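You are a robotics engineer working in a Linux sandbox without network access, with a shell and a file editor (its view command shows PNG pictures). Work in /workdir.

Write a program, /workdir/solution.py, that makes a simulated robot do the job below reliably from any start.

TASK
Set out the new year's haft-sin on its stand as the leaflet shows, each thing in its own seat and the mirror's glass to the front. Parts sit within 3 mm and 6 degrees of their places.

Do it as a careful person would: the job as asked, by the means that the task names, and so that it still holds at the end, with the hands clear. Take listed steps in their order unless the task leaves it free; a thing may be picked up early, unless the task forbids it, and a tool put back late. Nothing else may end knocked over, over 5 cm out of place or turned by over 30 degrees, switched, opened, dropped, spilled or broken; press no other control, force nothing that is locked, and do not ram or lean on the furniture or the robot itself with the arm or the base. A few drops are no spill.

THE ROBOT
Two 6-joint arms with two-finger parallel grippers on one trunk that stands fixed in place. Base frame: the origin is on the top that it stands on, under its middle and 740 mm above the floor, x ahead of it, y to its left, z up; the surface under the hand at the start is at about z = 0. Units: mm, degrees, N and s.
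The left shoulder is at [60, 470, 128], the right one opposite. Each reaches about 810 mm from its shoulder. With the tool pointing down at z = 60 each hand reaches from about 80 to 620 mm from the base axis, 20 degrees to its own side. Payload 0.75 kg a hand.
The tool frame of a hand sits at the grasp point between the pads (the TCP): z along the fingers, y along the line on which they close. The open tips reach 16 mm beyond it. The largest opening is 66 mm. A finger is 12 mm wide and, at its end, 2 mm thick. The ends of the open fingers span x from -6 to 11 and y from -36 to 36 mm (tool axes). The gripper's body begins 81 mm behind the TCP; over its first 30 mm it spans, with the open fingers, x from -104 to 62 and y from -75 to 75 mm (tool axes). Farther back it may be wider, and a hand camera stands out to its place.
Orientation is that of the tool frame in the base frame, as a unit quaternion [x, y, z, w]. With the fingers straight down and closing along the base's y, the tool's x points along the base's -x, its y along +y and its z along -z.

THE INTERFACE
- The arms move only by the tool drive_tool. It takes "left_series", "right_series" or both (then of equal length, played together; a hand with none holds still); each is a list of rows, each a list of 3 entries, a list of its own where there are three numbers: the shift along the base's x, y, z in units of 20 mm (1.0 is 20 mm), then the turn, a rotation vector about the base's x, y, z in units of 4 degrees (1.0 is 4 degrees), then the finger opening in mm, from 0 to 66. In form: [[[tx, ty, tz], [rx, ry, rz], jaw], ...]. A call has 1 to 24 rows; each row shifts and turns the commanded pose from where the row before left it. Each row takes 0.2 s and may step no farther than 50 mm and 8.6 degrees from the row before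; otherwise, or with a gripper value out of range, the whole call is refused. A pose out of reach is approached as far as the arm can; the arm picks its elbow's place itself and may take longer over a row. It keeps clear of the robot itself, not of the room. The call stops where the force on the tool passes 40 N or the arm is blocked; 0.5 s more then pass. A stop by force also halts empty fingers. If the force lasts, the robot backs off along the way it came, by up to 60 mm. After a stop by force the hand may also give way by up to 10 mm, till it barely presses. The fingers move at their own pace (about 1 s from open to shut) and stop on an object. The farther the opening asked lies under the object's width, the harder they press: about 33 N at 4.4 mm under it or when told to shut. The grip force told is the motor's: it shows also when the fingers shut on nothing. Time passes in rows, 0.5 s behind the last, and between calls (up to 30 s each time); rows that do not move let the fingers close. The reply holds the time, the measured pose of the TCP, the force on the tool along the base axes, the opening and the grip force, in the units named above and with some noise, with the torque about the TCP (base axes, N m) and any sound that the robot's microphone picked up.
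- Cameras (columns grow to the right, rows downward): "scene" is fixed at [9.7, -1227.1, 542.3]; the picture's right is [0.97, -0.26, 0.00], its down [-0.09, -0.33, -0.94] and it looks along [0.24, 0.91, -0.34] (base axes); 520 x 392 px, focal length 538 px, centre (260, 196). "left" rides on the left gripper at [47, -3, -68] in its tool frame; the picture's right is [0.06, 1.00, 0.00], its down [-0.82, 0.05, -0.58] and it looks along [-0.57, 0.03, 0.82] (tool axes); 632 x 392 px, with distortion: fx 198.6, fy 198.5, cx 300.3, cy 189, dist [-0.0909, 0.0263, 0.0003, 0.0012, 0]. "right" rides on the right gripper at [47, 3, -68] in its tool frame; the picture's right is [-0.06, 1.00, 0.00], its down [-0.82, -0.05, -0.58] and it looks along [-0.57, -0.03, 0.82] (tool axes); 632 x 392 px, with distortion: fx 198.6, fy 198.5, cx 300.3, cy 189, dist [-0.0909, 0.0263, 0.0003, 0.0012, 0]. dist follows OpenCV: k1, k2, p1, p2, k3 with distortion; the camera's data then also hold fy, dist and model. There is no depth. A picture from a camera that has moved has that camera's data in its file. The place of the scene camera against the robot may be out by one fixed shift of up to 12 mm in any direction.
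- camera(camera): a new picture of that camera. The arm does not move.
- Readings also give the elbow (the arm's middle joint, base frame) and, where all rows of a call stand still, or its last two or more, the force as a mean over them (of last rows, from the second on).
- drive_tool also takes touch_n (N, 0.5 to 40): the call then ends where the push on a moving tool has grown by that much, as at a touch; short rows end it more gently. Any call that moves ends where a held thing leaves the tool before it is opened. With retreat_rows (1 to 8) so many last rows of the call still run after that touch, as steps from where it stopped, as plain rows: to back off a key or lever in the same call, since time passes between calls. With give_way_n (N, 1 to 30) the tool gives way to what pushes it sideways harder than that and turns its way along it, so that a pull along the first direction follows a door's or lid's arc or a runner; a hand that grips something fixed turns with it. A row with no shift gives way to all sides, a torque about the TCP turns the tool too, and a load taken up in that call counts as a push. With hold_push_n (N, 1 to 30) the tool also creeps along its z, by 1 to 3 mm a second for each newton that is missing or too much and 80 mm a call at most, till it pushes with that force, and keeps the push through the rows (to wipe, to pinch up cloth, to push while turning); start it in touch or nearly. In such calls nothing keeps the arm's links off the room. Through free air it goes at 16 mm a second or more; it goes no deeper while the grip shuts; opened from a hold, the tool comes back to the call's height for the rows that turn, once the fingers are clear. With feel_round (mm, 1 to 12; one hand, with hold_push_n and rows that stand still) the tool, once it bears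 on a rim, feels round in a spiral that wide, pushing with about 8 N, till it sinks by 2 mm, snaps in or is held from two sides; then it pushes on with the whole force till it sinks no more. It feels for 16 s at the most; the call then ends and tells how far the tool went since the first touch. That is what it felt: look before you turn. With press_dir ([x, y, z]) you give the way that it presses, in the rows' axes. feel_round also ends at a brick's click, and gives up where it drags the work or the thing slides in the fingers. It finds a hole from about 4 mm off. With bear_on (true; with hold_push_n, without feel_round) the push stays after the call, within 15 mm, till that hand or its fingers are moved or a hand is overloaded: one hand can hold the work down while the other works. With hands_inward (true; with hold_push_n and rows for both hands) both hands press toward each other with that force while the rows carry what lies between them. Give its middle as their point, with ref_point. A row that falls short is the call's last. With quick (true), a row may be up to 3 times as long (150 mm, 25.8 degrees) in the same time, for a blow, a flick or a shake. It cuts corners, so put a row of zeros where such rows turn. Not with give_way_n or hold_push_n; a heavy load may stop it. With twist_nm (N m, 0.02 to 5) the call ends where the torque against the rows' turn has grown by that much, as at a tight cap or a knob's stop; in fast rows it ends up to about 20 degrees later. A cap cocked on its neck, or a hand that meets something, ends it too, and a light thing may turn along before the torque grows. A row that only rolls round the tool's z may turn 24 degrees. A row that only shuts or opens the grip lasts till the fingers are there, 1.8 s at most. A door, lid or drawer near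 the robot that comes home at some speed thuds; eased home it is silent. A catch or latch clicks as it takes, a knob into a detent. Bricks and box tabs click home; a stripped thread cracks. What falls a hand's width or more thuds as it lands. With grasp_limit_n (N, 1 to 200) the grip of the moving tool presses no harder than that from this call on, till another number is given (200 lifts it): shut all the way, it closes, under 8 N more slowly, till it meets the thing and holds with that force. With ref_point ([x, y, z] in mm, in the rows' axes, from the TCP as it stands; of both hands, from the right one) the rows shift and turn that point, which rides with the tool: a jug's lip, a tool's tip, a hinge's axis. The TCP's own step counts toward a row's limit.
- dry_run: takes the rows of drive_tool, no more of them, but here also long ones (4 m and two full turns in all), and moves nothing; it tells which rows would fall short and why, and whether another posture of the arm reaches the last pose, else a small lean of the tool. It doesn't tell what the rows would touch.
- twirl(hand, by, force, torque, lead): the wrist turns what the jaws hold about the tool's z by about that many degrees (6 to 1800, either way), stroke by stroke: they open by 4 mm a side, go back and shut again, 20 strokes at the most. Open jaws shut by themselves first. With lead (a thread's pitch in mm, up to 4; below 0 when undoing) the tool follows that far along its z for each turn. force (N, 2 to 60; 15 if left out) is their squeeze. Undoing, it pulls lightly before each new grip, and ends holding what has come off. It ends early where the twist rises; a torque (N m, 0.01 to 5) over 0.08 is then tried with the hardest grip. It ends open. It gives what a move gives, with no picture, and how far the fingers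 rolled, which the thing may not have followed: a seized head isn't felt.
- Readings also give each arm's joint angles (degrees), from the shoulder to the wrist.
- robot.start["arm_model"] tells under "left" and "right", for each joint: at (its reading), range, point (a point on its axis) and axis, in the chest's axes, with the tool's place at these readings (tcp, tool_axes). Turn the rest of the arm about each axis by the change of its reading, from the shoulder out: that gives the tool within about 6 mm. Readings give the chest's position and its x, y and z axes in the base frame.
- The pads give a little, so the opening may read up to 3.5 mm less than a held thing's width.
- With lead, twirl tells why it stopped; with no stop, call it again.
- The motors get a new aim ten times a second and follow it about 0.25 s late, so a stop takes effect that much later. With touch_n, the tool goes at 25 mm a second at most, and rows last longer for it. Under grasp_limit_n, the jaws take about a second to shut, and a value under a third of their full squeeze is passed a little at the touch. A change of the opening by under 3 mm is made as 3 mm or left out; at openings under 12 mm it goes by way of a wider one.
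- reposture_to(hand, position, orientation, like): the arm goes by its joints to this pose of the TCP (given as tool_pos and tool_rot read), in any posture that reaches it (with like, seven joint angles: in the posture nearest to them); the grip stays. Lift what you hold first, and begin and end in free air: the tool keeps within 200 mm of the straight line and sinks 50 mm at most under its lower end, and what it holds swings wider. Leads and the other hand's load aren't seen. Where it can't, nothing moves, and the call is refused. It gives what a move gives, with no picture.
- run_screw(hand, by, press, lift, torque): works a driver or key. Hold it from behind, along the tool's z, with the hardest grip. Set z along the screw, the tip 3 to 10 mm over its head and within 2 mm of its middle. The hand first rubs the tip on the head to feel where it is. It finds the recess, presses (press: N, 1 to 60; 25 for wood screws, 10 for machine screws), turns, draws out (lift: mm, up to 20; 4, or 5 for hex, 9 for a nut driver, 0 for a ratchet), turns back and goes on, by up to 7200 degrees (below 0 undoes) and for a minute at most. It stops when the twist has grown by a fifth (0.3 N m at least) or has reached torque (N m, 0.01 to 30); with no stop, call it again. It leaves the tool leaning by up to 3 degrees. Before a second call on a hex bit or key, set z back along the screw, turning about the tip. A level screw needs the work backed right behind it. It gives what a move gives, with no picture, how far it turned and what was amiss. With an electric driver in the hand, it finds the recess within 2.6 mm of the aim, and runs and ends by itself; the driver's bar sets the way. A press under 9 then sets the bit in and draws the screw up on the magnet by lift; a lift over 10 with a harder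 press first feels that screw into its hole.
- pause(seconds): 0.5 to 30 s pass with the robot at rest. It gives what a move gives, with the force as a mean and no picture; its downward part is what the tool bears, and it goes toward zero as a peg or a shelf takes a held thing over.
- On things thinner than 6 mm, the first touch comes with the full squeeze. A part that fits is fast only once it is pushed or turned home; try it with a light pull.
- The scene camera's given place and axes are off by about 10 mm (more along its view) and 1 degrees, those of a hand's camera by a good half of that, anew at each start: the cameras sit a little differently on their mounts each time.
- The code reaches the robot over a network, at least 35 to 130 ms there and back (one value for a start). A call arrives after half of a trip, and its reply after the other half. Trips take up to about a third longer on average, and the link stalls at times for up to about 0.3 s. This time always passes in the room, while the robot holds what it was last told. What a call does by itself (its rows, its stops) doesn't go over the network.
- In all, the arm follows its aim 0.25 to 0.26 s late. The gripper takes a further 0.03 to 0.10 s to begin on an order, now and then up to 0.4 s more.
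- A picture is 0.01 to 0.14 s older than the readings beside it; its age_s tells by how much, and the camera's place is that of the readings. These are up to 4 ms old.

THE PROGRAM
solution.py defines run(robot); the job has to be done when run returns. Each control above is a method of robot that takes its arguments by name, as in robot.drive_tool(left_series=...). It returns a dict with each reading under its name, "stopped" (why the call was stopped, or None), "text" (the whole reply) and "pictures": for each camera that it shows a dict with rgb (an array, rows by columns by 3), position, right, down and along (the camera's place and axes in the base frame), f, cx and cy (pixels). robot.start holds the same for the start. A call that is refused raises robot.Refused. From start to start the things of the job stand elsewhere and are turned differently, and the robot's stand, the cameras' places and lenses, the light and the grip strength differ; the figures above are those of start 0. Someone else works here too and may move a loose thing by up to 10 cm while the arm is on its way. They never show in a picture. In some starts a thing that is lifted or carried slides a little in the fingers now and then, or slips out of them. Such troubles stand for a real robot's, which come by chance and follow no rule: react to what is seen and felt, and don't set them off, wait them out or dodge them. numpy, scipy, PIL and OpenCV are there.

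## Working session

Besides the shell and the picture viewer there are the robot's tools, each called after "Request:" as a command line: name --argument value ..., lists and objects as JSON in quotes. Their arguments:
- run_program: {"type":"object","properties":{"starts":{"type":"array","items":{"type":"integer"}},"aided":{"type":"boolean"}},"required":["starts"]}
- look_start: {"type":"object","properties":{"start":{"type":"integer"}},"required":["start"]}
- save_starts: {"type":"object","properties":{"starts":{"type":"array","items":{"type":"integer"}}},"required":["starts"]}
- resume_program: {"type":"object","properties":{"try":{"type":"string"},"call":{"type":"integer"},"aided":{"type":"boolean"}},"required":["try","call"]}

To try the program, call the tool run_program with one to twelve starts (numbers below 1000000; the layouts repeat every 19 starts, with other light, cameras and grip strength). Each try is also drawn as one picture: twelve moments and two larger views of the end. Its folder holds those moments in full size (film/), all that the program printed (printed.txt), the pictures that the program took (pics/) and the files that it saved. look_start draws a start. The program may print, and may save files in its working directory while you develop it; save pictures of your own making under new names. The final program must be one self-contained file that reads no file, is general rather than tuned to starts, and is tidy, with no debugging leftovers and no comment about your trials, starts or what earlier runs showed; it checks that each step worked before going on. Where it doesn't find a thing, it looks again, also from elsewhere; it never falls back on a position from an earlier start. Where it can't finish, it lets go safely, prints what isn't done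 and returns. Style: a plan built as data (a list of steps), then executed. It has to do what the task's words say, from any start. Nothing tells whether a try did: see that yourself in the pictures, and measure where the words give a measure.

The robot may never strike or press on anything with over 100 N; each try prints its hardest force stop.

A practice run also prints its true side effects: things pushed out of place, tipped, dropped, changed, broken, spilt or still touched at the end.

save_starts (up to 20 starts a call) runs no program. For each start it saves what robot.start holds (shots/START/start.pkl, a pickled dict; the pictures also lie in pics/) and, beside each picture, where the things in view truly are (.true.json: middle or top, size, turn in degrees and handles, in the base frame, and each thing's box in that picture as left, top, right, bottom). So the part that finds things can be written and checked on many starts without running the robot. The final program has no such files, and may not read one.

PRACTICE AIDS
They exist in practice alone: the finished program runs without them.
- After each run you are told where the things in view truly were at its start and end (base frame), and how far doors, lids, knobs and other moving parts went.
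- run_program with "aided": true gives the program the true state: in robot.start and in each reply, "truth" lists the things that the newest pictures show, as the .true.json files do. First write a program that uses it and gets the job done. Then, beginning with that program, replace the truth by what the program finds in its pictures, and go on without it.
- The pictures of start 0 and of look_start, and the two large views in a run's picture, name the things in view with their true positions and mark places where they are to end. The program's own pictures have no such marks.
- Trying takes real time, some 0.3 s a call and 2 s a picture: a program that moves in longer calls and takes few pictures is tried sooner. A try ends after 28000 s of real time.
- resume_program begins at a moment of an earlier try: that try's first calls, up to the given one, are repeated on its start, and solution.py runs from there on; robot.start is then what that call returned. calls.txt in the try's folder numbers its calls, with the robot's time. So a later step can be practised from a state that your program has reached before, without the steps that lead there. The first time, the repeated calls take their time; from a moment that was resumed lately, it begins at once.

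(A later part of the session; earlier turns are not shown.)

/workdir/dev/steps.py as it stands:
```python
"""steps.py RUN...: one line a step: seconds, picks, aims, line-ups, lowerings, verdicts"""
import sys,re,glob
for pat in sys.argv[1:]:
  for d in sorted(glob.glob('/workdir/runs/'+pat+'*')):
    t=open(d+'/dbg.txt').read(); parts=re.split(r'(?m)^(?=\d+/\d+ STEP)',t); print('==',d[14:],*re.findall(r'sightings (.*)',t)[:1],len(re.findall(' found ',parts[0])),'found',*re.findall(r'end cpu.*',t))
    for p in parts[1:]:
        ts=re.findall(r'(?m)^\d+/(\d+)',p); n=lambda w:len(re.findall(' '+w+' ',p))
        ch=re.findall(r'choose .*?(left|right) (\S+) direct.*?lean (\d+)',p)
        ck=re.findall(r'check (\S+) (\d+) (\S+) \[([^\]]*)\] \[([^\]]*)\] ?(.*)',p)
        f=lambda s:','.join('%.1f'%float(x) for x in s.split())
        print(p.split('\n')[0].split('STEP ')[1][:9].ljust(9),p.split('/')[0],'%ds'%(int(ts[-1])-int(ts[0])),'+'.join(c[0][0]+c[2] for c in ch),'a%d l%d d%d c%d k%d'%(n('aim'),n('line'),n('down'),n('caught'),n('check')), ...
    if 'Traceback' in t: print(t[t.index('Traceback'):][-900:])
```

Request:
run_program --starts '[1,8,4,9]' --aided true

```text
start 1: the program ran to its end; ended at 947 s after 506 calls; force stops 0; side effects: none; picture: runs/020_start1/film.png
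truly, at the start (base frame, mm): white sumac bowl middle [137.0, -113.0, 21.0], turned -33.0 degrees; small yellow bowl middle [134.0, 339.0, 17.0], turned -120.0 degrees; blue coin bowl middle [399.0, 420.0, 25.0], turned -115.0 degrees; small purple bowl middle [143.0, -294.0, 17.0], turned 154.0 degrees; pink pudding bowl middle [422.0, -248.0, 23.0], turned -175.0 degrees; teal sprout bowl middle [243.0, 340.0, 37.0], turned 58.0 degrees; green oleaster bowl middle [280.0, -127.0, 27.0], turned 137.0 degrees; small red apple middle [508.0, 410.0, 26.0], turned 113.0 degrees; garlic bulb middle [435.0, -112.0, 26.0], turned -90.0 degrees; red wooden egg middle [351.0, 548.0, 24.0], turned 155.0 degrees; blue wooden egg middle [513.0, 268.0, 30.0], turned 124.0 degrees; arched mirror middle [505.0, -175.0, 81.0], turned -90.0 degrees; brass candlestick middle [510.0, 348.0, 40.0], turned 8.0 degrees; red candle middle [510.0, 35.0, 49.0], turned -90.0 degrees; red candle middle [510.0, -35.0, 49.0], turned -90.0 degrees; haft-sin stand middle [336.0, 110.0, 24.0], turned -90.0 degrees
truly, at the end (base frame, mm): white sumac bowl middle [137.0, -113.0, 21.0], turned -33.0 degrees; small yellow bowl middle [134.0, 339.0, 17.0], turned -120.0 degrees; blue coin bowl middle [399.0, 420.0, 25.0], turned -115.0 degrees; small purple bowl middle [143.0, -294.0, 17.0], turned 154.0 degrees; pink pudding bowl middle [423.0, -248.0, 23.0], turned -175.0 degrees; teal sprout bowl middle [243.0, 340.0, 37.0], turned 58.0 degrees; green oleaster bowl middle [281.0, -127.0, 27.0], turned 137.0 degrees; small red apple middle [508.0, 411.0, 26.0], turned 113.0 degrees; garlic bulb middle [436.0, -112.0, 26.0], turned -90.0 degrees; red wooden egg middle [351.0, 548.0, 24.0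], turned 155.0 degrees; blue wooden egg middle [132.0, -19.0, 24.0], turned 4.0 degrees; arched mirror middle [506.0, -186.0, 81.0], turned -89.0 degrees; brass candlestick middle [413.0, 232.0, 67.0], turned 8.0 degrees; red candle middle [413.0, 232.0, 127.0], turned -81.0 degrees; brass candlestick middle [413.0, -12.0, 67.0], turned 143.0 degrees; red candle middle [413.0, -12.0, 127.0], turned -100.0 degrees
mirror: the mirror doesn't go into its seat
mirror: right arm: stopped in row 3 (right hand): it sank and bears again, or is held from two sides; the commanded pose is now the measured one
mirror: right arm: stopped in row 3 (right hand): it sank and bears again, or is held from two sides; the commanded pose is now the measured one
mirror: right arm: stopped in row 3 (right hand): it sank and bears again, or is held from two sides; the commanded pose is now the measured one
mirror: right arm: stopped in row 3 (right hand): it sank and bears again, or is held from two sides; the commanded pose is now the measured one
mirror: right arm: stopped in row 3 (right hand): it sank and bears again, or is held from two sides; the commanded pose is now the measured one
mirror: the right hand has no room for the mirror
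Giving up: a hand can't be freed
Not done: mirror, oleaster bowl, sprout bowl, pudding bowl, blue egg, red egg, purple bowl, coin bowl, yellow bowl, sumac bowl, garlic, apple

start 8: the program ran to its end; ended at 2754 s after 1390 calls; force stops 0; side effects: none; picture: runs/020_start8/film.png
truly, at the start (base frame, mm): white sumac bowl middle [445.0, -299.0, 27.0], turned -111.0 degrees; blue coin bowl middle [158.0, 331.0, 19.0], turned -73.0 degrees; small purple bowl middle [324.0, -388.0, 19.0], turned 147.0 degrees; pink pudding bowl middle [246.0, -211.0, 23.0], turned -26.0 degrees; teal sprout bowl middle [265.0, 235.0, 37.0], turned -90.0 degrees; green oleaster bowl middle [355.0, -215.0, 27.0], turned -90.0 degrees; small red apple middle [168.0, 148.0, 20.0], turned 72.0 degrees; garlic bulb middle [426.0, -216.0, 26.0], turned -135.0 degrees; red wooden egg middle [337.0, 223.0, 30.0], turned 132.0 degrees; blue wooden egg middle [301.0, 339.0, 30.0], turned 79.0 degrees; arched mirror middle [505.0, -275.0, 81.0], turned -90.0 degrees; brass candlestick middle [443.0, 463.0, 34.0], turned 179.0 degrees; red candle middle [510.0, -65.0, 49.0], turned -90.0 degrees; brass candlestick middle [512.0, 7.0, 40.0], turned -149.0 degrees; red candle middle [510.0, -135.0, 49.0], turned -90.0 degrees; haft-sin stand middle [336.0, 10.0, 24.0], turned -90.0 degrees
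truly, at the end (base frame, mm): white sumac bowl middle [263.0, 124.0, 36.0], turned -110.0 degrees; small yellow bowl middle [262.0, 48.0, 32.0], turned -32.0 degrees; blue coin bowl middle [155.0, 313.0, 23.0], turned -63.0 degrees; small purple bowl middle [261.0, -103.0, 32.0], turned -167.0 degrees; pink pudding bowl middle [333.0, 87.0, 32.0], turned -60.0 degrees; teal sprout bowl middle [332.0, 10.0, 46.0], turned 160.0 degrees; green oleaster bowl middle [333.0, -65.0, 36.0], turned 20.0 degrees; small red apple middle [263.0, 47.0, 46.0], turned 82.0 degrees; garlic bulb middle [262.0, -101.0, 47.0], turned -113.0 degrees; red wooden egg middle [336.0, 152.0, 53.0], turned 94.0 degrees; blue wooden egg middle [165.0, 46.0, 17.0], turned -6.0 degrees; arched mirror middle [412.0, 10.0, 102.0], turned -91.0 degrees; brass candlestick middle [413.0, -112.0, 67.0], turned 70.0 degrees; red candle middle [412.0, 133.0, 127.0], turned -110.0 degrees; brass candlestick middle [412.0, 132.0, 67.0], turned -169.0 degrees; red candle middle [413.0, -112.0, 127.0], turned -77.0 degrees
sprout bowl: left arm: stopped in row 3 (left hand): it sank and bears again, or is held from two sides; the commanded pose is now the measured one
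blue egg: the blue egg isn't where it was
blue egg: the blue egg isn't where it was
blue egg: the blue egg isn't where it was
blue egg: the blue egg isn't where it was
blue egg: the blue egg isn't where it was
blue egg: the blue egg isn't where it was
coin bowl: left arm: stopped in row 10 (left hand): the held thing left the tool; the commanded pose is now the measured one
coin bowl: the coin bowl isn't where it was
coin bowl: the coin bowl isn't where it was
coin bowl: the coin bowl isn't where it was
coin bowl: the coin bowl isn't where it was
coin bowl: the coin bowl isn't where it was
coin bowl: the coin bowl isn't where it was
garlic: the garlic doesn't sit right
garlic: neither hand has room for the garlic
garlic: neither hand has room for the garlic
garlic: neither hand has room for the garlic
garlic: neither hand has room for the garlic
garlic: neither hand has room for the garlic
garlic: neither hand has room for the garlic
blue egg: the blue egg isn't where it was
blue egg: the blue egg isn't where it was
blue egg: the blue egg isn't where it was
blue egg: the blue egg isn't where it was
blue egg: the blue egg isn't where it was
blue egg: the blue egg isn't where it was
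blue egg: the blue egg isn't where it was
coin bowl: the coin bowl isn't where it was
coin bowl: the coin bowl isn't where it was
coin bowl: the coin bowl isn't where it was
coin bowl: the coin bowl isn't where it was
coin bowl: the coin bowl isn't where it was
coin bowl: the coin bowl isn't where it was
coin bowl: the coin bowl isn't where it was
garlic: neither hand has room for the garlic
garlic: neither hand has room for the garlic
garlic: neither hand has room for the garlic
garlic: neither hand has room for the garlic
garlic: neither hand has room for the garlic
garlic: neither hand has room for the garlic
garlic: neither hand has room for the garlic
Not done: blue egg, coin bowl, garlic

start 4: the program ran to its end; ended at 1173 s after 636 calls; force stops 0; side effects: none; picture: runs/020_start4/film.png
truly, at the start (base frame, mm): white sumac bowl middle [462.0, -371.0, 21.0], turned -69.0 degrees; small yellow bowl middle [306.0, 389.0, 23.0], turned -164.0 degrees; blue coin bowl middle [523.0, 402.0, 25.0], turned -101.0 degrees; small purple bowl middle [86.0, -225.0, 17.0], turned 131.0 degrees; pink pudding bowl middle [420.0, -203.0, 23.0], turned 107.0 degrees; teal sprout bowl middle [177.0, 111.0, 31.0], turned -91.0 degrees; green oleaster bowl middle [338.0, -150.0, 27.0], turned -178.0 degrees; small red apple middle [431.0, 411.0, 26.0], turned -133.0 degrees; garlic bulb middle [500.0, 52.0, 26.0], turned -97.0 degrees; red wooden egg middle [504.0, 277.0, 30.0], turned 127.0 degrees; blue wooden egg middle [440.0, 295.0, 33.0], turned -90.0 degrees; arched mirror middle [505.0, -225.0, 81.0], turned -90.0 degrees; brass candlestick middle [328.0, 319.0, 40.0], turned -100.0 degrees; red candle middle [510.0, -15.0, 49.0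], turned -90.0 degrees; brass candlestick middle [494.0, 111.0, 40.0], turned -176.0 degrees; red candle middle [510.0, -85.0, 49.0], turned -90.0 degrees
truly, at the end (base frame, mm): white sumac bowl middle [262.0, 174.0, 36.0], turned 63.0 degrees; small yellow bowl middle [262.0, 99.0, 32.0], turned 176.0 degrees; blue coin bowl middle [262.0, 22.0, 34.0], turned -112.0 degrees; small purple bowl middle [262.0, -53.0, 32.0], turned 70.0 degrees; pink pudding bowl middle [332.0, 135.0, 32.0], turned -172.0 degrees; teal sprout bowl middle [331.0, 61.0, 46.0], turned -61.0 degrees; green oleaster bowl middle [332.0, -16.0, 36.0], turned 171.0 degrees; small red apple middle [263.0, 98.0, 46.0], turned 176.0 degrees; garlic bulb middle [262.0, -52.0, 47.0], turned -129.0 degrees; red wooden egg middle [336.0, 202.0, 53.0], turned 106.0 degrees; blue wooden egg middle [336.0, -82.0, 53.0], turned -82.0 degrees; arched mirror middle [412.0, 61.0, 102.0], turned -90.0 degrees; brass candlestick middle [412.0, -61.0, 67.0], turned -93.0 degrees; red candle middle [413.0, 182.0, 127.0], turned -89.0 degrees; brass candlestick middle [413.0, 182.0, 67.0], turned -178.0 degrees; red candle middle [412.0, -62.0, 127.0], turned -91.0 degrees
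garlic: the garlic doesn't sit right
garlic: neither hand has room for the garlic
garlic: neither hand has room for the garlic
garlic: neither hand has room for the garlic
garlic: neither hand has room for the garlic
garlic: neither hand has room for the garlic
garlic: neither hand has room for the garlic
garlic: neither hand has room for the garlic
garlic: neither hand has room for the garlic
garlic: neither hand has room for the garlic
garlic: neither hand has room for the garlic
garlic: neither hand has room for the garlic
garlic: neither hand has room for the garlic
garlic: neither hand has room for the garlic
Not done: garlic

start 9: the program ran to its end; ended at 1276 s after 698 calls; force stops 0; side effects: none; picture: runs/020_start9/film.png
truly, at the start (base frame, mm): white sumac bowl middle [238.0, -348.0, 27.0], turned -12.0 degrees; small yellow bowl middle [233.0, 276.0, 23.0], turned -124.0 degrees; blue coin bowl middle [431.0, 406.0, 19.0], turned 110.0 degrees; small purple bowl middle [204.0, -439.0, 18.0], turned 28.0 degrees; pink pudding bowl middle [270.0, -259.0, 23.0], turned -7.0 degrees; teal sprout bowl middle [501.0, -28.0, 37.0], turned -90.0 degrees; green oleaster bowl middle [306.0, -463.0, 21.0], turned -76.0 degrees; small red apple middle [87.0, 51.0, 20.0], turned 131.0 degrees; garlic bulb middle [355.0, -257.0, 26.0], turned -142.0 degrees; red wooden egg middle [314.0, 171.0, 30.0], turned 71.0 degrees; blue wooden egg middle [440.0, 195.0, 33.0], turned -90.0 degrees; arched mirror middle [505.0, -325.0, 81.0], turned -90.0 degrees; brass candlestick middle [515.0, 172.0, 40.0], turned -107.0 degrees; red candle middle [510.0, -115.0, 49.0], turned -90.0 degrees; brass candlestick middle [389.0, 162.0,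 40.0], turned 172.0 degrees; red candle middle [510.0, -185.0, 49.0], turned -90.0 degrees
truly, at the end (base frame, mm): white sumac bowl middle [262.0, 74.0, 36.0], turned 29.0 degrees; small yellow bowl middle [261.0, -2.0, 32.0], turned 78.0 degrees; blue coin bowl middle [262.0, -78.0, 34.0], turned -71.0 degrees; small purple bowl middle [262.0, -155.0, 32.0], turned 35.0 degrees; pink pudding bowl middle [332.0, 36.0, 32.0], turned 43.0 degrees; teal sprout bowl middle [332.0, -39.0, 46.0], turned -131.0 degrees; green oleaster bowl middle [332.0, -117.0, 36.0], turned 73.0 degrees; small red apple middle [261.0, -4.0, 46.0], turned 161.0 degrees; garlic bulb middle [262.0, -154.0, 47.0], turned 175.0 degrees; red wooden egg middle [336.0, 102.0, 53.0], turned 61.0 degrees; blue wooden egg middle [336.0, -182.0, 53.0], turned -140.0 degrees; arched mirror middle [413.0, -40.0, 102.0], turned -90.0 degrees; brass candlestick middle [411.0, -162.0, 67.0], turned 150.0 degrees; red candle middle [413.0, 81.0, 127.0], turned -101.0 degrees; brass candlestick middle [413.0, 81.0, 67.0], turned 164.0 degrees; red candle middle [411.0, -162.0, 127.0], turned -80.0 degrees
mirror: right arm: stopped in row 3 (right hand): it sank and bears again, or is held from two sides; the commanded pose is now the measured one
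mirror: right arm: stopped in row 3 (right hand): it sank and bears again, or is held from two sides; the commanded pose is now the measured one
yellow bowl: left arm: stopped in row 3 (left hand): it sank and bears again, or is held from two sides; the commanded pose is now the measured one
garlic: the garlic doesn't sit right
garlic: neither hand has room for the garlic
garlic: neither hand has room for the garlic
garlic: neither hand has room for the garlic
garlic: neither hand has room for the garlic
garlic: neither hand has room for the garlic
garlic: neither hand has room for the garlic
garlic: neither hand has room for the garlic
garlic: neither hand has room for the garlic
garlic: neither hand has room for the garlic
garlic: neither hand has room for the garlic
garlic: neither hand has room for the garlic
garlic: neither hand has room for the garlic
garlic: neither hand has room for the garlic
Not done: garlic
```

```bash
cd /workdir && python dev/steps.py 020 | cut -c1-210
```

```text
== 020_start1 [(14, 6), (13, 6)] 16 found end cpu 102.81
blue egg  77 73s l10 a3 l7 d1 c0 k0
left cand 103 33s l5 a2 l2 d1 c0 k1 0.83 91/93 [0.3,-1.0,0.9,-0.1,-0.4,0.0] T 412,231,33 t0
right can 123 40s r20 a2 l3 d1 c0 k1 0.91 97/99 [0.2,-0.5,0.6,-0.1,-0.1,0.0] T 412,-13,33 t0
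left cand 146 41s l30 a2 l3 d1 c0 k1 0.98 51/51 [0.7,-0.1,-1.7,0.1,0.3,-0.0] T 412,231,84 t0
right can 169 40s r30 a2 l3 d1 c0 k1 1.00 50/53 [-1.2,-1.0,-0.9,-2.3,1.8,-0.0] T 412,-13,84 t0
mirror Tr 191 590s r50+r50 a35 l177 d7 c13 k0 TROUBLE the mirror doesn't go into its seat TROUBLE right arm: stopped in row 3 (right hand): it sank and bears  TROUBLE right arm: stopped in row 3 (right hand): i
== 020_start4 [(14, 6), (13, 6)] 16 found end cpu 143.38
garlic Fa 78 85s l15 a2 l3 d1 c0 k0
left cand 100 43s l20 a3 l10 d1 c0 k1 0.86 110/110 [0.1,-0.6,1.4,-0.1,0.1,-0.0] T 413,182,33 t0
right can 129 39s l30 a2 l3 d1 c0 k1 0.92 111/114 [-0.0,-1.0,0.0,-1.0,-1.1,-0.0] T 411,-61,33 t0
left cand 151 41s l35 a3 l12 d1 c0 k1 0.97 58/60 [-0.5,1.0,0.3,0.6,0.3,0.0] T 413,182,84 t0
right can 180 58s r25 a3 l16 d1 c0 k1 1.00 43/44 [-0.8,0.4,-0.3,-1.2,0.9,-0.0] T 411,-62,84 t0
mirror Tr 216 98s r40 a5 l25 d2 c1 k1 0.88 137/137 [0.4,0.2,-0.2,0.3,0.1,0.1] T 412,61,27 t0
oleaster  276 46s r15 a3 l5 d1 c0 k1 0.96 169/169 [0.0,-0.2,0.2,-0.1,-0.5,0.0] T 332,-16,15 t0
sprout bo 303 50s l15 a2 l7 d1 c0 k1 0.83 150/152 [-0.9,0.9,0.5,-0.8,-0.2,-0.0] T 331,61,15 t0
pudding b 332 92s r0+l15 a4 l6 d2 c0 k1 0.98 224/224 [-0.1,-1.1,0.5,-0.3,-0.1,-0.0] T 332,135,15 t0
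blue egg  378 72s l25 a7 l18 d3 c0 k1 0.90 137/143 [-0.2,0.4,1.4,-0.3,-1.6,0.0] T 336,-82,28 t1
red egg T 426 44s l5 a2 l4 d1 c0 k1 0.87 96/100 [0.2,-0.0,0.4,-0.8,0.5,0.0] T 336,202,28 t1
purple bo 449 41s r0 a2 l4 d1 c0 k1 0.95 213/214 [-0.0,0.8,-0.0,-0.3,-0.4,0.0] T 262,-53,15 t0
coin bowl 472 48s l20 a2 l4 d1 c0 k1 0.97 243/243 [0.4,-0.0,-0.1,-0.3,-0.3,-0.0] T 262,22,15 t0
yellow bo 497 42s l5 a2 l3 d1 c0 k1 0.96 250/252 [-0.5,0.7,0.3,-0.5,-0.5,-0.0] T 262,99,15 t0
sumac bow 521 94s r0+l10 a4 l5 d2 c0 k1 0.98 215/215 [-0.3,-0.4,0.9,-0.4,-0.0,0.0] T 262,174,15 t0
garlic Tr 567 49s r0 a3 l8 d1 c0 k3 0.75 5/6 [0.3,0.4,0.4,-0.2,-0.1,0.0] T 262,-52,26 t1 TROUBLE the garlic doesn't sit right TROUBLE neither hand has room for the garlic TROUBLE neither hand has room for the g
apple Tru 597 52s l0 a3 l8 d1 c0 k1 0.78 44/48 [1.0,-0.2,1.9,1.7,1.5,-0.0] T 263,98,27 t0
review    623 26s  a0 l0 d0 c0 k15 0.87 126/127 [1.4,-1.0,0.4,0.1,0.1,-0.0] T 263,98,27 t0
garlic Tr 634 21s  a0 l0 d0 c0 k0 TROUBLE neither hand has room for the garlic TROUBLE neither hand has room for the garlic TROUBLE neither hand has room for the garlic TROUBLE neither hand has room for the gar
== 020_start8 [(14, 6), (13, 6)] 16 found end cpu 176.92
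left cand 78 89s l30 a3 l19 d1 c0 k1 0.89 97/101 [0.7,-2.2,-0.4,-1.5,-0.3,0.0] T 412,132,33 t0
right can 119 86s l0+r5 a4 l10 d2 c0 k1 0.80 92/96 [0.5,-0.3,1.1,-0.8,0.4,-0.0] T 413,-112,33 t0
left cand 167 45s l40 a2 l6 d1 c0 k1 0.94 59/61 [-0.2,1.5,0.0,-0.2,0.1,0.0] T 412,133,84 t0
right can 193 56s r20 a3 l16 d1 c0 k1 0.93 39/40 [-0.6,-0.1,-0.8,-0.7,0.5,-0.0] T 413,-112,84 t0
mirror Tr 229 37s r30 a2 l2 d1 c0 k1 0.86 114/105 [0.8,0.1,-0.3,-0.1,-0.5,0.7] T 412,11,27 t0
oleaster  253 46s r5 a2 l3 d1 c0 k1 1.00 195/194 [0.6,1.2,0.3,0.5,0.1,0.0] T 333,-65,15 t0
sprout bo 276 101s l15+l5 a6 l9 d2 c1 k1 0.82 91/95 [-0.6,-0.3,0.4,1.5,0.2,-0.0] T 332,10,15 t0 TROUBLE left arm: stopped in row 3 (left hand): it sank and bears ag
pudding b 329 55s r20 a2 l7 d1 c0 k1 0.99 245/245 [0.8,1.1,0.3,0.1,-0.3,-0.0] T 333,87,15 t0
blue egg  359 234s l0+r0+r10+r10+r10+r5+r10 a2 l7 d1 c0 k0 TROUBLE the blue egg isn't where it was TROUBLE the blue egg isn't where it was TROUBLE the blue egg isn't where it was TROUBLE the blue egg isn't wher
red egg T 446 35s l0 a3 l6 d1 c0 k1 0.93 86/88 [0.0,-0.4,-0.2,0.1,1.4,-0.0] T 336,152,28 t1
purple bo 469 45s r0 a2 l7 d1 c0 k1 0.96 262/263 [-0.6,0.9,0.2,-0.2,-0.3,-0.0] T 261,-103,15 t0
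coin bowl 496 661s l15+l15+l15+l15+l15+l15+l15 a0 l0 d0 c0 k0 TROUBLE left arm: stopped in row 10 (left hand): the held thing left TROUBLE the coin bowl isn't where it was TROUBLE the coin bowl isn't where it w
yellow bo 833 51s l0 a3 l8 d1 c0 k1 0.91 202/204 [0.1,-0.6,0.1,-0.8,-0.3,0.0] T 262,48,15 t0
sumac bow 862 55s r25 a3 l9 d1 c0 k1 0.99 256/256 [1.3,0.9,-0.2,0.0,-0.3,-0.0] T 263,124,15 t0
garlic Tr 894 44s r0 a2 l4 d1 c0 k3 0.71 4/4 [-0.7,-3.7,-2.6,2.2,-0.3,-0.0] T 262,-101,27 t0 TROUBLE the garlic doesn't sit right TROUBLE neither hand has room for the garlic TROUBLE neither hand has room for t
apple Tru 920 51s l0 a2 l6 d1 c0 k1 0.81 44/48 [0.8,-0.3,2.5,2.3,1.6,-0.0] T 263,47,27 t0
review    946 24s  a0 l0 d0 c0 k13 0.88 126/127 [1.6,-0.7,0.5,-0.2,-0.4,-0.0] T 263,47,27 t0
blue egg  957 206s r10+r10+r10+r10+r10+r10+r10 a0 l0 d0 c0 k0 TROUBLE the blue egg isn't where it was TROUBLE the blue egg isn't where it was TROUBLE the blue egg isn't where it was TROUBLE the blue egg isn't w
coin bowl 1025 697s l5+l5+l5+l5+l5+l5+l5 a0 l0 d0 c0 k0 TROUBLE the coin bowl isn't where it was TROUBLE the coin bowl isn't where it was TROUBLE the coin bowl isn't where it was TROUBLE the coin bowl isn't whe
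garlic Tr 1388 15s  a0 l0 d0 c0 k0 TROUBLE neither hand has room for the garlic TROUBLE neither hand has room for the garlic TROUBLE neither hand has room for the garlic TROUBLE neither hand has room for the ga
== 020_start9 [(13, 6), (13, 6)] 16 found end cpu 135.96
sprout bo 78 60s r20 a2 l4 d1 c0 k0
left cand 98 39s l10 a2 l3 d1 c0 k1 0.82 90/91 [1.2,-1.6,0.7,-0.5,-0.2,0.0] T 413,81,33 t0
right can 120 90s l20+r0 a5 l14 d2 c0 k1 0.86 89/90 [-0.7,0.2,0.5,-0.3,-0.0,-0.0] T 411,-162,33 t0
left cand 172 39s r35 a2 l7 d1 c0 k1 0.98 57/59 [-1.2,0.2,-0.2,-1.3,0.7,0.0] T 413,81,84 t0
right can 197 32s r10 a2 l2 d1 c0 k1 0.97 30/33 [-0.9,-0.8,-0.4,-1.3,1.6,-0.0] T 411,-162,84 t0
mirror Tr 216 196s r20+r20 a11 l55 d2 c2 k1 0.85 123/126 [0.3,0.0,-0.5,-0.0,0.5,0.2] T 413,-40,27 t0 TROUBLE right arm: stopped in row 3 (right hand): it sank and bears  TROUBLE right arm: stopped in row 3 (rig
oleaster  333 58s r5 a3 l8 d1 c0 k1 0.97 185/186 [-0.6,-0.4,0.2,0.5,0.0,0.0] T 332,-117,15 t0
sprout bo 364 35s r15 a2 l3 d1 c0 k1 0.84 149/151 [0.1,0.9,0.3,0.2,-1.0,-0.0] T 332,-39,15 t0
pudding b 385 39s r15 a2 l4 d1 c0 k1 0.99 217/217 [-0.2,0.0,0.4,-0.1,-0.4,0.0] T 332,36,15 t0
blue egg  408 95s l0+r0 a4 l9 d2 c0 k1 0.85 82/85 [0.3,0.2,-0.1,0.0,0.1,-0.0] T 336,-182,28 t1
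red egg T 455 35s l0 a2 l2 d1 c0 k1 0.84 78/81 [0.2,-0.4,-0.3,-0.6,1.3,-0.0] T 336,102,29 t0
purple bo 474 42s r5 a2 l4 d1 c0 k1 0.99 239/239 [-0.3,-1.1,-0.5,-0.0,-0.3,0.0] T 261,-155,15 t0
coin bowl 497 59s l20 a3 l11 d1 c0 k1 0.99 208/209 [-0.5,0.3,0.3,1.4,-0.9,0.0] T 262,-78,15 t0
yellow bo 529 113s l5+l10 a9 l19 d3 c1 k1 0.95 218/217 [-0.9,-0.3,0.6,-0.0,0.0,-0.0] T 261,-2,15 t0 TROUBLE left arm: stopped in row 3 (left hand): it sank and bears ag
sumac bow 597 53s r15 a3 l6 d1 c0 k1 0.98 224/224 [-0.0,1.0,-0.8,-0.0,-0.5,-0.0] T 262,74,15 t0
garlic Tr 624 49s r0 a3 l9 d1 c0 k3 0.57 3/3 [0.3,1.0,1.2,-0.6,0.1,-0.0] T 262,-154,27 t0 TROUBLE the garlic doesn't sit right TROUBLE neither hand has room for the garlic TROUBLE neither hand has room for the 
apple Tru 655 59s l10 a3 l8 d1 c0 k1 0.80 45/47 [0.1,-1.3,1.0,1.3,0.9,0.0] T 261,-4,27 t0
review    683 34s  a0 l0 d0 c0 k15 0.86 134/134 [0.0,-1.2,0.5,0.3,0.3,0.0] T 261,-4,27 t0
garlic Tr 696 19s  a0 l0 d0 c0 k0 TROUBLE neither hand has room for the garlic TROUBLE neither hand has room for the garlic TROUBLE neither hand has room for the garlic TROUBLE neither hand has room for the gar
```

View /workdir/runs/020_start8/film.png

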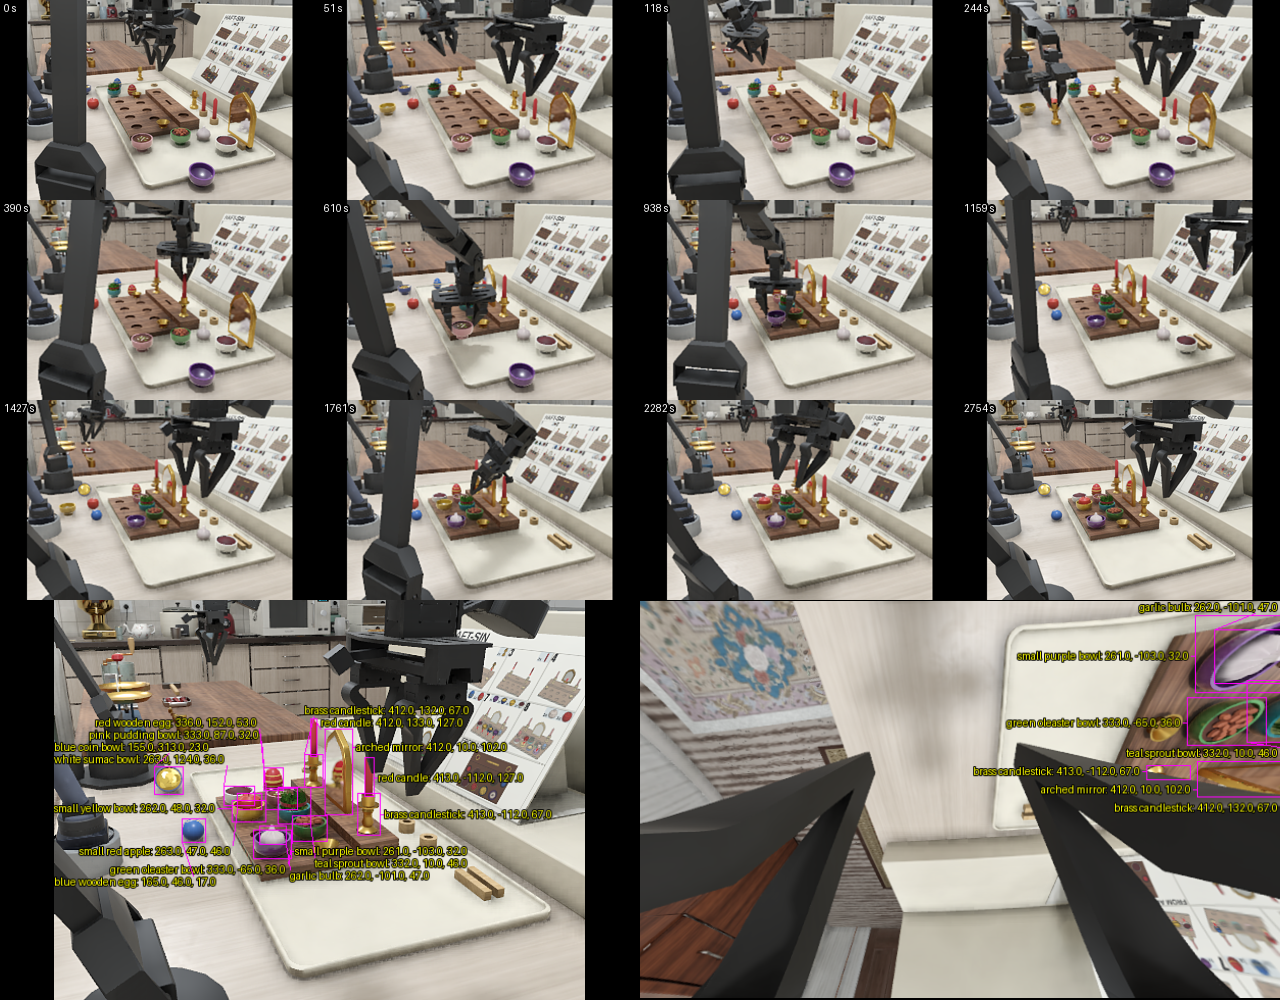

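```bash
cd /workdir && awk -F/ '$1>=359 && $1<=392' runs/020_start8/dbg.txt | grep -v route | cut -c1-220 | head -60; echo; awk -F/ '$1>=496 && $1<=520' runs/020_start8/dbg.txt | cut -c1-220 | head -40
```

```text
359/636   drift 0.87 441 [-0.62 -0.18 -0.24 -0.06  0.01 -0.02]
359/636   check 0.99 335 245/245 [ 0.82  1.07  0.3   0.07 -0.26 -0.  ] [ 0.83  1.08  0.29  0.08 -0.32 -0.  ] T 333,87,15 t0
359/636 STEP blue egg True
359/636 choose blue egg left 8.97 direct False lean 0.00 [158.   2.   0.]
361/647   stance [0.06] [ 29.3   -3.14 133.28   0.18  47.62   3.26]
363/651   watch blue egg 0.90 114 0.94 [-0.08  0.51  0.65 -0.41 -0.2   0.  ] [297.62 343.14   5.88] T 301,339,6 t0
363/651   stance [0.03] [ 29.21  -3.29 133.3    0.18  47.75   3.17]
364/653   glide [ 0.18  0.03 -0.15  0.09  0.11 -0.34]
365/653   watch blue egg 0.89 132 0.94 [-0.22  0.08  0.52  0.   -0.    0.  ] [297.41 343.22   6.41] T 301,339,6 t0
366/655   glide [-0.63  0.44  0.07  0.08  0.09 -0.34]
367/657   shut 36.20 19.30
369/660   load 0.96 165 125/123 [ 0.33  0.08 -1.33  0.06 -0.54 -0.01] [4.5  0.08 9.63] T 301,339,43 t0
369/660   stance [1.06] [79.19 32.12 81.27  0.12 64.98  3.2 ]
372/670   load 0.91 160 133/133 [-0.16  0.02  0.56 -0.02  0.09 -0.01] [ 4.34  0.1  10.19] T 155,0,21 t1
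372/670   aim [ 2.84 -6.45] up 24.20 tilt 0.07 drop 0.00
372/670   line [ 2.84 -6.45] dz 15.20 dq [-0.15  0.88  1.58 -0.06 -3.58 -0.13]
373/672   line [-0.38 -0.45] dz 0.52 dq [ 0.08 -0.03  0.16 -0.05 -0.29 -0.13]
374/673   line [0.28 0.94] dz 0.56 dq [ 0.06 -0.03  0.17 -0.25  0.01 -0.13]
375/674   line [0.18 0.81] dz 0.65 dq [ 0.07 -0.01  0.16 -0.25 -0.   -0.13]
376/676   line [-0.73 -0.51] dz 0.81 dq [ 0.08 -0.    0.17  0.05 -0.29 -0.13]
377/677   line [-0.63  1.18] dz 1.02 dq [ 0.07  0.02  0.18 -0.05  0.1  -0.13]
378/678   line [-0.15 -0.89] dz 1.03 dq [ 0.06  0.03  0.17 -0.05 -0.41 -0.13]
380/679   load 0.89 157 129/128 [-0.04  0.01  0.08 -0.01 -0.05 -0.01] [ 4.3   0.1  10.28] T 157,-3,6 t0
380/679   aim [-0.01  0.66] up 9.27 tilt 1.30 drop 0.00
383/683   load 0.86 148 124/124 [ 0.04  0.    0.04  0.02 -0.1   0.02] [ 4.33  0.1  10.32] T 156,-1,0 t0
383/683   down 2.99 seen [ 0.65 -1.46  2.95] tilt 0.40
386/688 choose blue egg right 1.62 direct True lean 0.00 [ 339.08 -127.01   29.  ]
388/696   stance [0.29] [77.79 32.25 80.85 -1.89 69.57 -1.29]
391/704   watch blue egg 0.12 16 0.00 [-7.95  7.01  0.16 -0.   -0.   -0.  ] [150.05   9.01   0.16] T 163,46,-9 t91
391/704 TROUBLE the blue egg isn't where it was

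496/950   drift 0.92 527 [-0.56  0.72  0.12  0.   -0.01  0.1 ]
496/950   check 0.96 306 262/263 [-0.58  0.9   0.2  -0.08 -0.2  -0.  ] [-0.55  0.88  0.21 -0.17 -0.35 -0.  ] T 261,-103,15 t0
496/950 STEP coin bowl True
496/950 choose coin bowl left 2.14 direct True lean 15.00 [263.73 -24.06  15.2 ]
496/950   route right 25.15 [ 31.56 161.05] [268. -95.  95.] [268. -95. 105.] [ 280. -450.  260.] [ 280. -450.  260.]
498/957   stance [0.] [ 57.63 -10.92 143.13  -0.72  60.53   2.11]
498/957   route left 12.55 [162.91  28.55] [282. 452. 260.] [282. 452. 260.] [158. 328. 105.] [158. 328.  81.]
500/962   watch coin bowl 0.98 264 0.74 [-0.48 -0.86  0.13 -0.22  0.06 -0.  ] [154.36 333.44   1.8 ] T 158,331,0 t0
500/962   stance [0.] [ 57.85 -10.85 143.04  -0.65  60.56   2.29]
501/964   glide [-0.51 -0.73 -0.8  -0.15 -0.01 -0.29]
502/964   watch coin bowl 0.99 308 0.80 [-0.15  0.1   0.08 -0.02 -0.01  0.  ] [154.21 333.53   1.87] T 158,331,0 t0
503/966   glide [-0.41 -0.67 -0.55 -0.24 -0.14 -0.03]
504/968   shut 54.50 25.40
505/971 TROUBLE left arm: stopped in row 10 (left hand): the held thing left the tool; the commanded pose is now the measured one
508/976   route left 10.25 [68.01 26.25] [161. 327. 116.] [161. 327. 116.] [124. 384. 179.] [124. 384. 179.]
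510/979   route left 10.21 [26.21 42.71] [124. 385. 180.] [124. 385. 180.] [ 40. 328. 148.] [ 40. 328. 148.]
512/983     cand coin bowl [149.85 309.81   2.2 ] 0.17 0.16 0.39 108
512/983   route left 25.44 [ 41.44 160.75] [ 39. 329. 148.] [ 39. 329. 148.] [280. 450. 260.] [280. 450. 260.]
513/988   route right 6.67 [159.34  44.8 ] [ 278. -448.  259.] [ 278. -448.  259.] [142. 197. 192.] [145. 220. 148.]
516/998     cand coin bowl [152.13 308.18  -0.81] 0.35 0.33 0.40 178
516/998   route right 4.25 [ 47.2  161.05] [149. 222. 147.] [146. 197. 191.] [ 280. -450.  260.] [ 280. -450.  260.]
518/1009   route left 145.73 [161.73 186.19] [281. 447. 260.] [281. 447. 260.] [350. 445. 255.] [350. 445. 255.]
520/1011   route left 110.50 [185.95 126.5 ] [350. 445. 254.] [350. 445. 254.] [220. 375. 255.] [220. 375. 255.]
```

```bash
cd /workdir && awk -F/ '$1>=191 && $1<=300' runs/020_start1/dbg.txt | grep -v route | cut -c1-200 | head -120
```

```text
191/356   drift 0.93 547 [-0.13 -0.09  0.19 -0.03  0.06 -0.01]
191/356   check 1.00 54 50/53 [-0.47 -0.24 -0.19 -0.1  -0.06 -0.  ] [-1.16 -1.04 -0.88 -2.28  1.83 -0.  ] T 412,-13,84 t0
191/356 STEP mirror True
191/356 choose mirror right 15.33 direct True lean 50.00 [416.19 107.62  28.  ]
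191/356   stance [2.1] [ 17.21  24.29  83.29  52.73  65.82 -93.64]
193/360   watch mirror 0.85 126 0.00 [ 1.53  6.68 -3.63  2.64  1.9   1.1 ] [ 504.55 -165.25    3.93] T 505,-175,6 t0
193/360   stance [2.1] [ 17.83  25.7   81.73  52.66  66.26 -93.79]
194/362   glide [-0.1   0.97  1.9   0.47 -0.13  0.32]
195/362   watch mirror 0.76 143 0.00 [-0.02  5.76 -0.99 -2.67  2.44  1.1 ] [ 498.52 -166.12    3.06] T 505,-175,6 t0
196/364   glide [ 0.04 -0.38  0.85  0.33  0.21  0.36]
197/366   shut 11.60 27.10
199/368   load 0.56 67 53/97 [ 3.78 -0.25 -1.68 -2.17  5.62  0.41] [ 6.83 -0.25  8.66] T 505,-175,39 t0
199/368   stance [4.29] [ 51.22  38.45  58.36  43.31  41.11 -63.04]
203/381   drift 0.75 163 [ 0.59 -0.44  1.35 -0.14 -0.02  0.16]
204/381   drift 0.98 796 [-0.43  0.06  0.04  0.08  0.    0.08]
204/381   load 0.53 137 99/103 [-0.79 -0.07  0.44 -0.11 -0.24  0.14] [ 6.03 -0.32  9.09] T 418,107,63 t8
204/381   aim [1.64 1.78] up 23.05 tilt 0.16 drop 0.00
204/381   line [1.64 1.78] dz 14.05 dq [ 0.07 -0.74  4.37  2.66 -3.54 -3.94]
205/384   line [-0.    0.75] dz -5.22 dq [ 0.05 -0.6   0.41  0.36 -0.39 -0.54]
206/386   line [-0.27  0.53] dz -3.91 dq [ 0.08 -0.51  0.39  0.26 -0.31 -0.54]
207/387   line [-0.12  0.32] dz -3.31 dq [ 0.07 -0.48  0.42  0.26 -0.29 -0.64]
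208/387   drift 0.73 190 [ 0.28 -0.42  0.87 -0.03  0.08  0.11]
209/387   drift 0.98 745 [-0.34  0.58  0.04  0.08 -0.02  0.12]
209/387   load 0.48 117 85/95 [ 3.35  0.02 -1.98  0.41  0.58 -0.22] [ 9.39 -0.3   7.11] T 419,107,46 t8
209/387   aim [-1.36  5.06] up 4.67 tilt 0.61 drop 0.00
209/387   line [-1.36  5.06] dz -4.33 dq [ 0.04  0.15 -0.54  1.2   0.   -0.85]
210/390   line [-1.17  1.48] dz 2.80 dq [ 0.04  0.23  0.16  0.6  -0.08 -0.65]
211/391   line [-1.5   0.23] dz 1.91 dq [ 0.05  0.07  0.18  0.3   0.12 -0.45]
212/392   line [ 0.88 -1.01] dz 2.32 dq [ 0.05  0.04  0.19 -0.3  -0.06 -0.25]
213/393   line [-0.63  0.94] dz 1.31 dq [ 0.08  0.06  0.16  0.21 -0.19 -0.25]
214/394   line [-0.63  0.47] dz 1.61 dq [ 0.08  0.06  0.16  0.11 -0.1  -0.25]
215/396   line [-0.94  0.38] dz 1.81 dq [ 0.08  0.08  0.14  0.11 -0.02 -0.25]
217/397   drift 0.74 171 [ 0.87 -0.79  0.75 -0.11 -0.02  0.22]
218/397   drift 0.98 749 [-0.15  1.25  0.15  0.08 -0.01  0.19]
218/397   load 0.54 136 95/97 [-2.8  -0.26  1.76 -0.26 -0.23  0.39] [ 6.59 -0.56  8.87] T 418,111,51 t9
218/397   aim [ 0.56 -3.28] up 12.21 tilt 1.03 drop 0.00
218/397   line [ 0.56 -3.28] dz 3.21 dq [-0.   -0.53  1.34  0.06 -0.44 -1.08]
219/400   line [0.82 0.58] dz -1.14 dq [-0.01  0.05 -0.23 -0.04 -0.01  0.02]
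220/401   line [-0.74 -1.36] dz 0.50 dq [-0.03  0.07 -0.22 -0.25  0.58  0.02]
221/402   line [-0.29 -1.01] dz 0.29 dq [-0.02  0.08 -0.24 -0.24  0.46  0.02]
222/403   line [-0.26 -0.89] dz 0.19 dq [-0.02  0.1  -0.3  -0.25  0.49  0.02]
223/404   line [ 0.22 -0.21] dz -0.82 dq [-0.03  0.15 -0.48 -0.24  0.44  0.12]
226/410   caught 9.74
227/428   felt chest axes: [[1.0, 0.0, 0.0001], [0.0, 1.0, 0.0], [-0.0001, 0.0, 1.0]]
228/428   drift 0.71 196 [ 0.32 -0.52  0.29 -0.01  0.    0.08]
229/428   drift 0.97 748 [0.14 2.38 0.4  0.08 0.01 0.26]
229/428   load 0.51 134 92/54 [ 0.06  0.83 -0.27 -0.31 -0.38 -1.4 ] [6.64 0.27 8.6 ] T 419,103,37 t9
229/428   down 9.12 seen [ 4.15 -1.89  9.66] tilt 2.16
231/430   drift 0.70 215 [ 0.06 -0.72  0.49 -0.11  0.03  0.06]
232/430   drift 0.97 759 [ 0.18  2.4   0.51  0.07 -0.01  0.26]
232/430   load 0.41 112 73/95 [ 0.84  0.01 -6.27 -2.8  -7.83 -0.04] [7.48 0.28 2.33] T 425,92,38 t8
232/430   aim [-4.94  3.7 ] up 1.69 tilt 7.63 drop 0.00
232/430   line [-4.94  3.7 ] dz -7.31 dq [  4.54   4.21 -12.61 -19.35   5.42  20.8 ]
233/436   line [-7.01  7.84] dz -10.55 dq [ 0.75 -0.1  -1.34 -0.04  0.35  0.8 ]
234/438   line [-5.73  9.66] dz -10.23 dq [ 0.74 -0.11 -1.08  0.35 -0.23  0.1 ]
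235/439   line [-5.78  9.6 ] dz -10.24 dq [ 0.74 -0.09 -1.12  0.35 -0.18  0.1 ]
236/440   line [-5.89  9.58] dz -10.24 dq [ 0.74 -0.1  -1.11  0.36 -0.17  0.1 ]
237/441   line [-5.89  9.58] dz -10.24 dq [ 0.74 -0.1  -1.11  0.36 -0.17  0.1 ]
238/443   line [-5.89  9.58] dz -10.24 dq [ 0.74 -0.1  -1.11  0.36 -0.17  0.1 ]
240/444   drift 0.73 249 [ 0.34 -0.44  0.77 -0.05  0.07  0.07]
241/444   drift 0.98 761 [0.31 2.49 0.68 0.08 0.01 0.28]
241/444   load 0.43 107 78/111 [-0.27  0.35 -4.01  5.96 -0.44 -1.49] [ 7.21  0.63 -1.68] T 424,97,40 t6
241/444   aim [-17.    12.49] up 2.00 tilt 5.24 drop 0.00
241/444   line [-17.    12.49] dz -7.00 dq [ -0.92   5.68 -11.69   4.91   9.3   -0.35]
242/448   line [-17.47  13.63] dz -7.17 dq [ 1.49  0.11 -1.11  0.62  0.23  0.85]
243/449   line [-16.56  14.8 ] dz -7.14 dq [ 1.52  0.13 -1.05  0.63 -0.14  0.85]
244/451   line [-16.46  14.81] dz -7.16 dq [ 1.5   0.27 -1.33  0.62  0.06  0.85]
245/452   line [-16.35  14.54] dz -7.15 dq [ 1.51 -0.05 -0.7   0.72 -0.29  0.45]
246/453   line [-16.2   14.13] dz -7.15 dq [ 1.53 -0.07 -0.71  0.52 -0.29  0.75]
247/455   line [-16.75  13.7 ] dz -7.27 dq [ 1.53 -0.05 -0.8   0.52 -0.09  0.75]
249/456   drift 0.73 241 [ 0.15 -0.34  0.61 -0.01  0.    0.07]
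250/456   drift 0.97 760 [ 0.38  2.6   0.84  0.06 -0.01  0.28]
250/456   load 0.82 128 101/104 [ 0.22 -0.22  0.05  0.35 -0.09  0.29] [ 7.43  0.41 -1.63] T 427,96,40 t2
250/456   aim [-13.12  13.83] up 1.94 tilt 0.83 drop 0.00
250/456   line [-13.12  13.83] dz -7.06 dq [ 1.31  0.37 -1.49  0.58  0.03  0.41]
251/459   line [-13.52  13.58] dz -7.05 dq [ 1.29  0.29 -1.32  0.58 -0.06  0.71]
252/460   line [-13.74  12.98] dz -7.25 dq [ 1.32 -0.03 -0.78  0.48 -0.35  0.81]
253/461   line [-13.09  13.3 ] dz -7.23 dq [ 1.3  -0.05 -0.69  0.48 -0.55  0.81]
254/463   line [-12.75  12.98] dz -7.14 dq [ 1.25 -0.04 -0.69  0.59 -0.46  0.51]
255/464   line [-12.75  12.98] dz -7.14 dq [ 1.25 -0.04 -0.69  0.59 -0.46  0.51]
256/466   line [-12.49  12.73] dz -7.15 dq [ 1.3  -0.06 -0.71  0.38 -0.47  0.61]
258/469   caught 13.09
259/486   felt chest axes: [[1.0, 0.0, 0.0001], [0.0, 1.0, 0.0], [-0.0001, 0.0, 1.0]]
260/486   drift 0.70 231 [ 0.44 -0.47  0.57 -0.08 -0.06  0.11]
261/486   drift 0.98 765 [ 0.56  2.73  1.03  0.05 -0.02  0.29]
261/486   load 0.72 111 92/103 [-2.47  0.   -0.7  -0.74 -0.38 -0.02] [ 4.96  0.41 -2.32] T 428,96,40 t3
261/486   down 11.78 seen [14.24 -9.06 13.97] tilt 0.45
263/488   drift 0.73 250 [ 0.77 -0.96  0.51 -0.11 -0.08  0.13]
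264/488   drift 0.97 761 [ 0.59  2.71  1.06  0.04 -0.04  0.29]
264/488   load 0.69 109 100/104 [ 1.12  0.03 -0.53  0.01  0.34  0.23] [ 6.08  0.44 -2.85] T 429,95,40 t2
264/488   aim [-13.1  16.4] up 2.05 tilt 1.97 drop 0.00
264/488   line [-13.1  16.4] dz -6.95 dq [ 2.07 -3.86  6.98  0.38 -6.1  -1.24]
265/491   line [-12.74  15.89] dz -7.33 dq [ 1.55  0.85 -2.43 -0.02  0.17  1.16]
266/493   line [-12.92  13.35] dz -7.32 dq [ 1.4   0.08 -1.02  0.29 -0.28  0.56]
267/494   line [-12.93  12.14] dz -7.48 dq [ 1.4   0.45 -1.91 -0.01  0.6   0.56]
268/496   line [-12.13  12.21] dz -7.45 dq [ 1.38  0.2  -1.37 -0.01  0.06  0.66]
269/497   line [-12.35  11.98] dz -7.26 dq [ 1.28  0.34 -1.6   0.18  0.32  0.66]
270/499   line [-12.15  10.95] dz -7.42 dq [ 1.28 -0.49 -0.02  0.18 -0.68  0.56]
272/500   drift 0.71 237 [ 0.76 -0.4   0.35 -0.06 -0.04  0.06]
273/500   drift 0.98 763 [ 0.66  2.78  1.11  0.04 -0.04  0.29]
273/500   load 0.66 102 87/103 [ 1.18  0.11 -2.61  2.1  -0.25 -0.18] [ 7.26  0.55 -5.46] T 425,96,40 t3
273/500   aim [-15.09  13.83] up 2.70 tilt 2.11 drop 0.00
273/500   line [-15.09  13.83] dz -6.30 dq [ 0.79  3.61 -7.71  1.21  4.53  1.4 ]
274/503   line [-15.34  12.69] dz -6.26 dq [ 1.4   0.67 -2.11  0.31  0.72  1.  ]
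275/505   line [-15.55  12.66] dz -6.24 dq [ 1.49  0.17 -1.14  0.21  0.07  1.  ]
276/506   line [-15.04  12.89] dz -6.24 dq [ 1.46  0.43 -1.63  0.2   0.31  1.  ]
277/508   line [-15.08  12.51] dz -6.23 dq [ 1.54 -0.05 -0.72  0.02 -0.28  1.1 ]
278/509   line [-15.22  12.34] dz -6.26 dq [ 1.51  0.34 -1.52  0.01  0.32  1.1 ]
279/510   line [-15.36  12.32] dz -6.25 dq [ 1.5   0.08 -1.    0.11  0.01  1.  ]
281/512   drift 0.71 234 [ 0.51 -0.17  0.63 -0.04 -0.01  0.07]
282/512   drift 0.98 766 [ 0.67  2.84  1.15  0.03 -0.05  0.28]
282/512   load 0.80 122 102/109 [ 0.06 -0.08 -0.34  0.09 -0.    0.07] [ 7.32  0.47 -5.8 ] T 428,97,39 t3
282/512   aim [-15.54  12.73] up 2.72 tilt 0.89 drop 0.00
282/512   line [-15.54  12.73] dz -6.28 dq [ 1.45  0.39 -1.57  0.27  0.34  1.03]
283/514   line [-15.47  12.75] dz -6.30 dq [ 1.59  0.32 -1.5  -0.05  0.27  1.03]
284/516   line [-15.53  12.68] dz -6.30 dq [ 1.61  0.13 -1.12 -0.04  0.05  0.93]
285/517   line [-15.34  13.02] dz -6.18 dq [ 1.58  0.19 -1.19  0.05  0.01  0.93]
286/518   line [-15.11  12.95] dz -6.17 dq [ 1.52  0.17 -1.12  0.17 -0.02  0.83]
287/520   line [-14.98  13.22] dz -6.19 dq [ 1.57  0.47 -1.73 -0.02  0.28  1.03]
288/521   line [-15.28  12.86] dz -6.26 dq [ 1.56 -0.05 -0.72  0.08 -0.3   1.03]
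```

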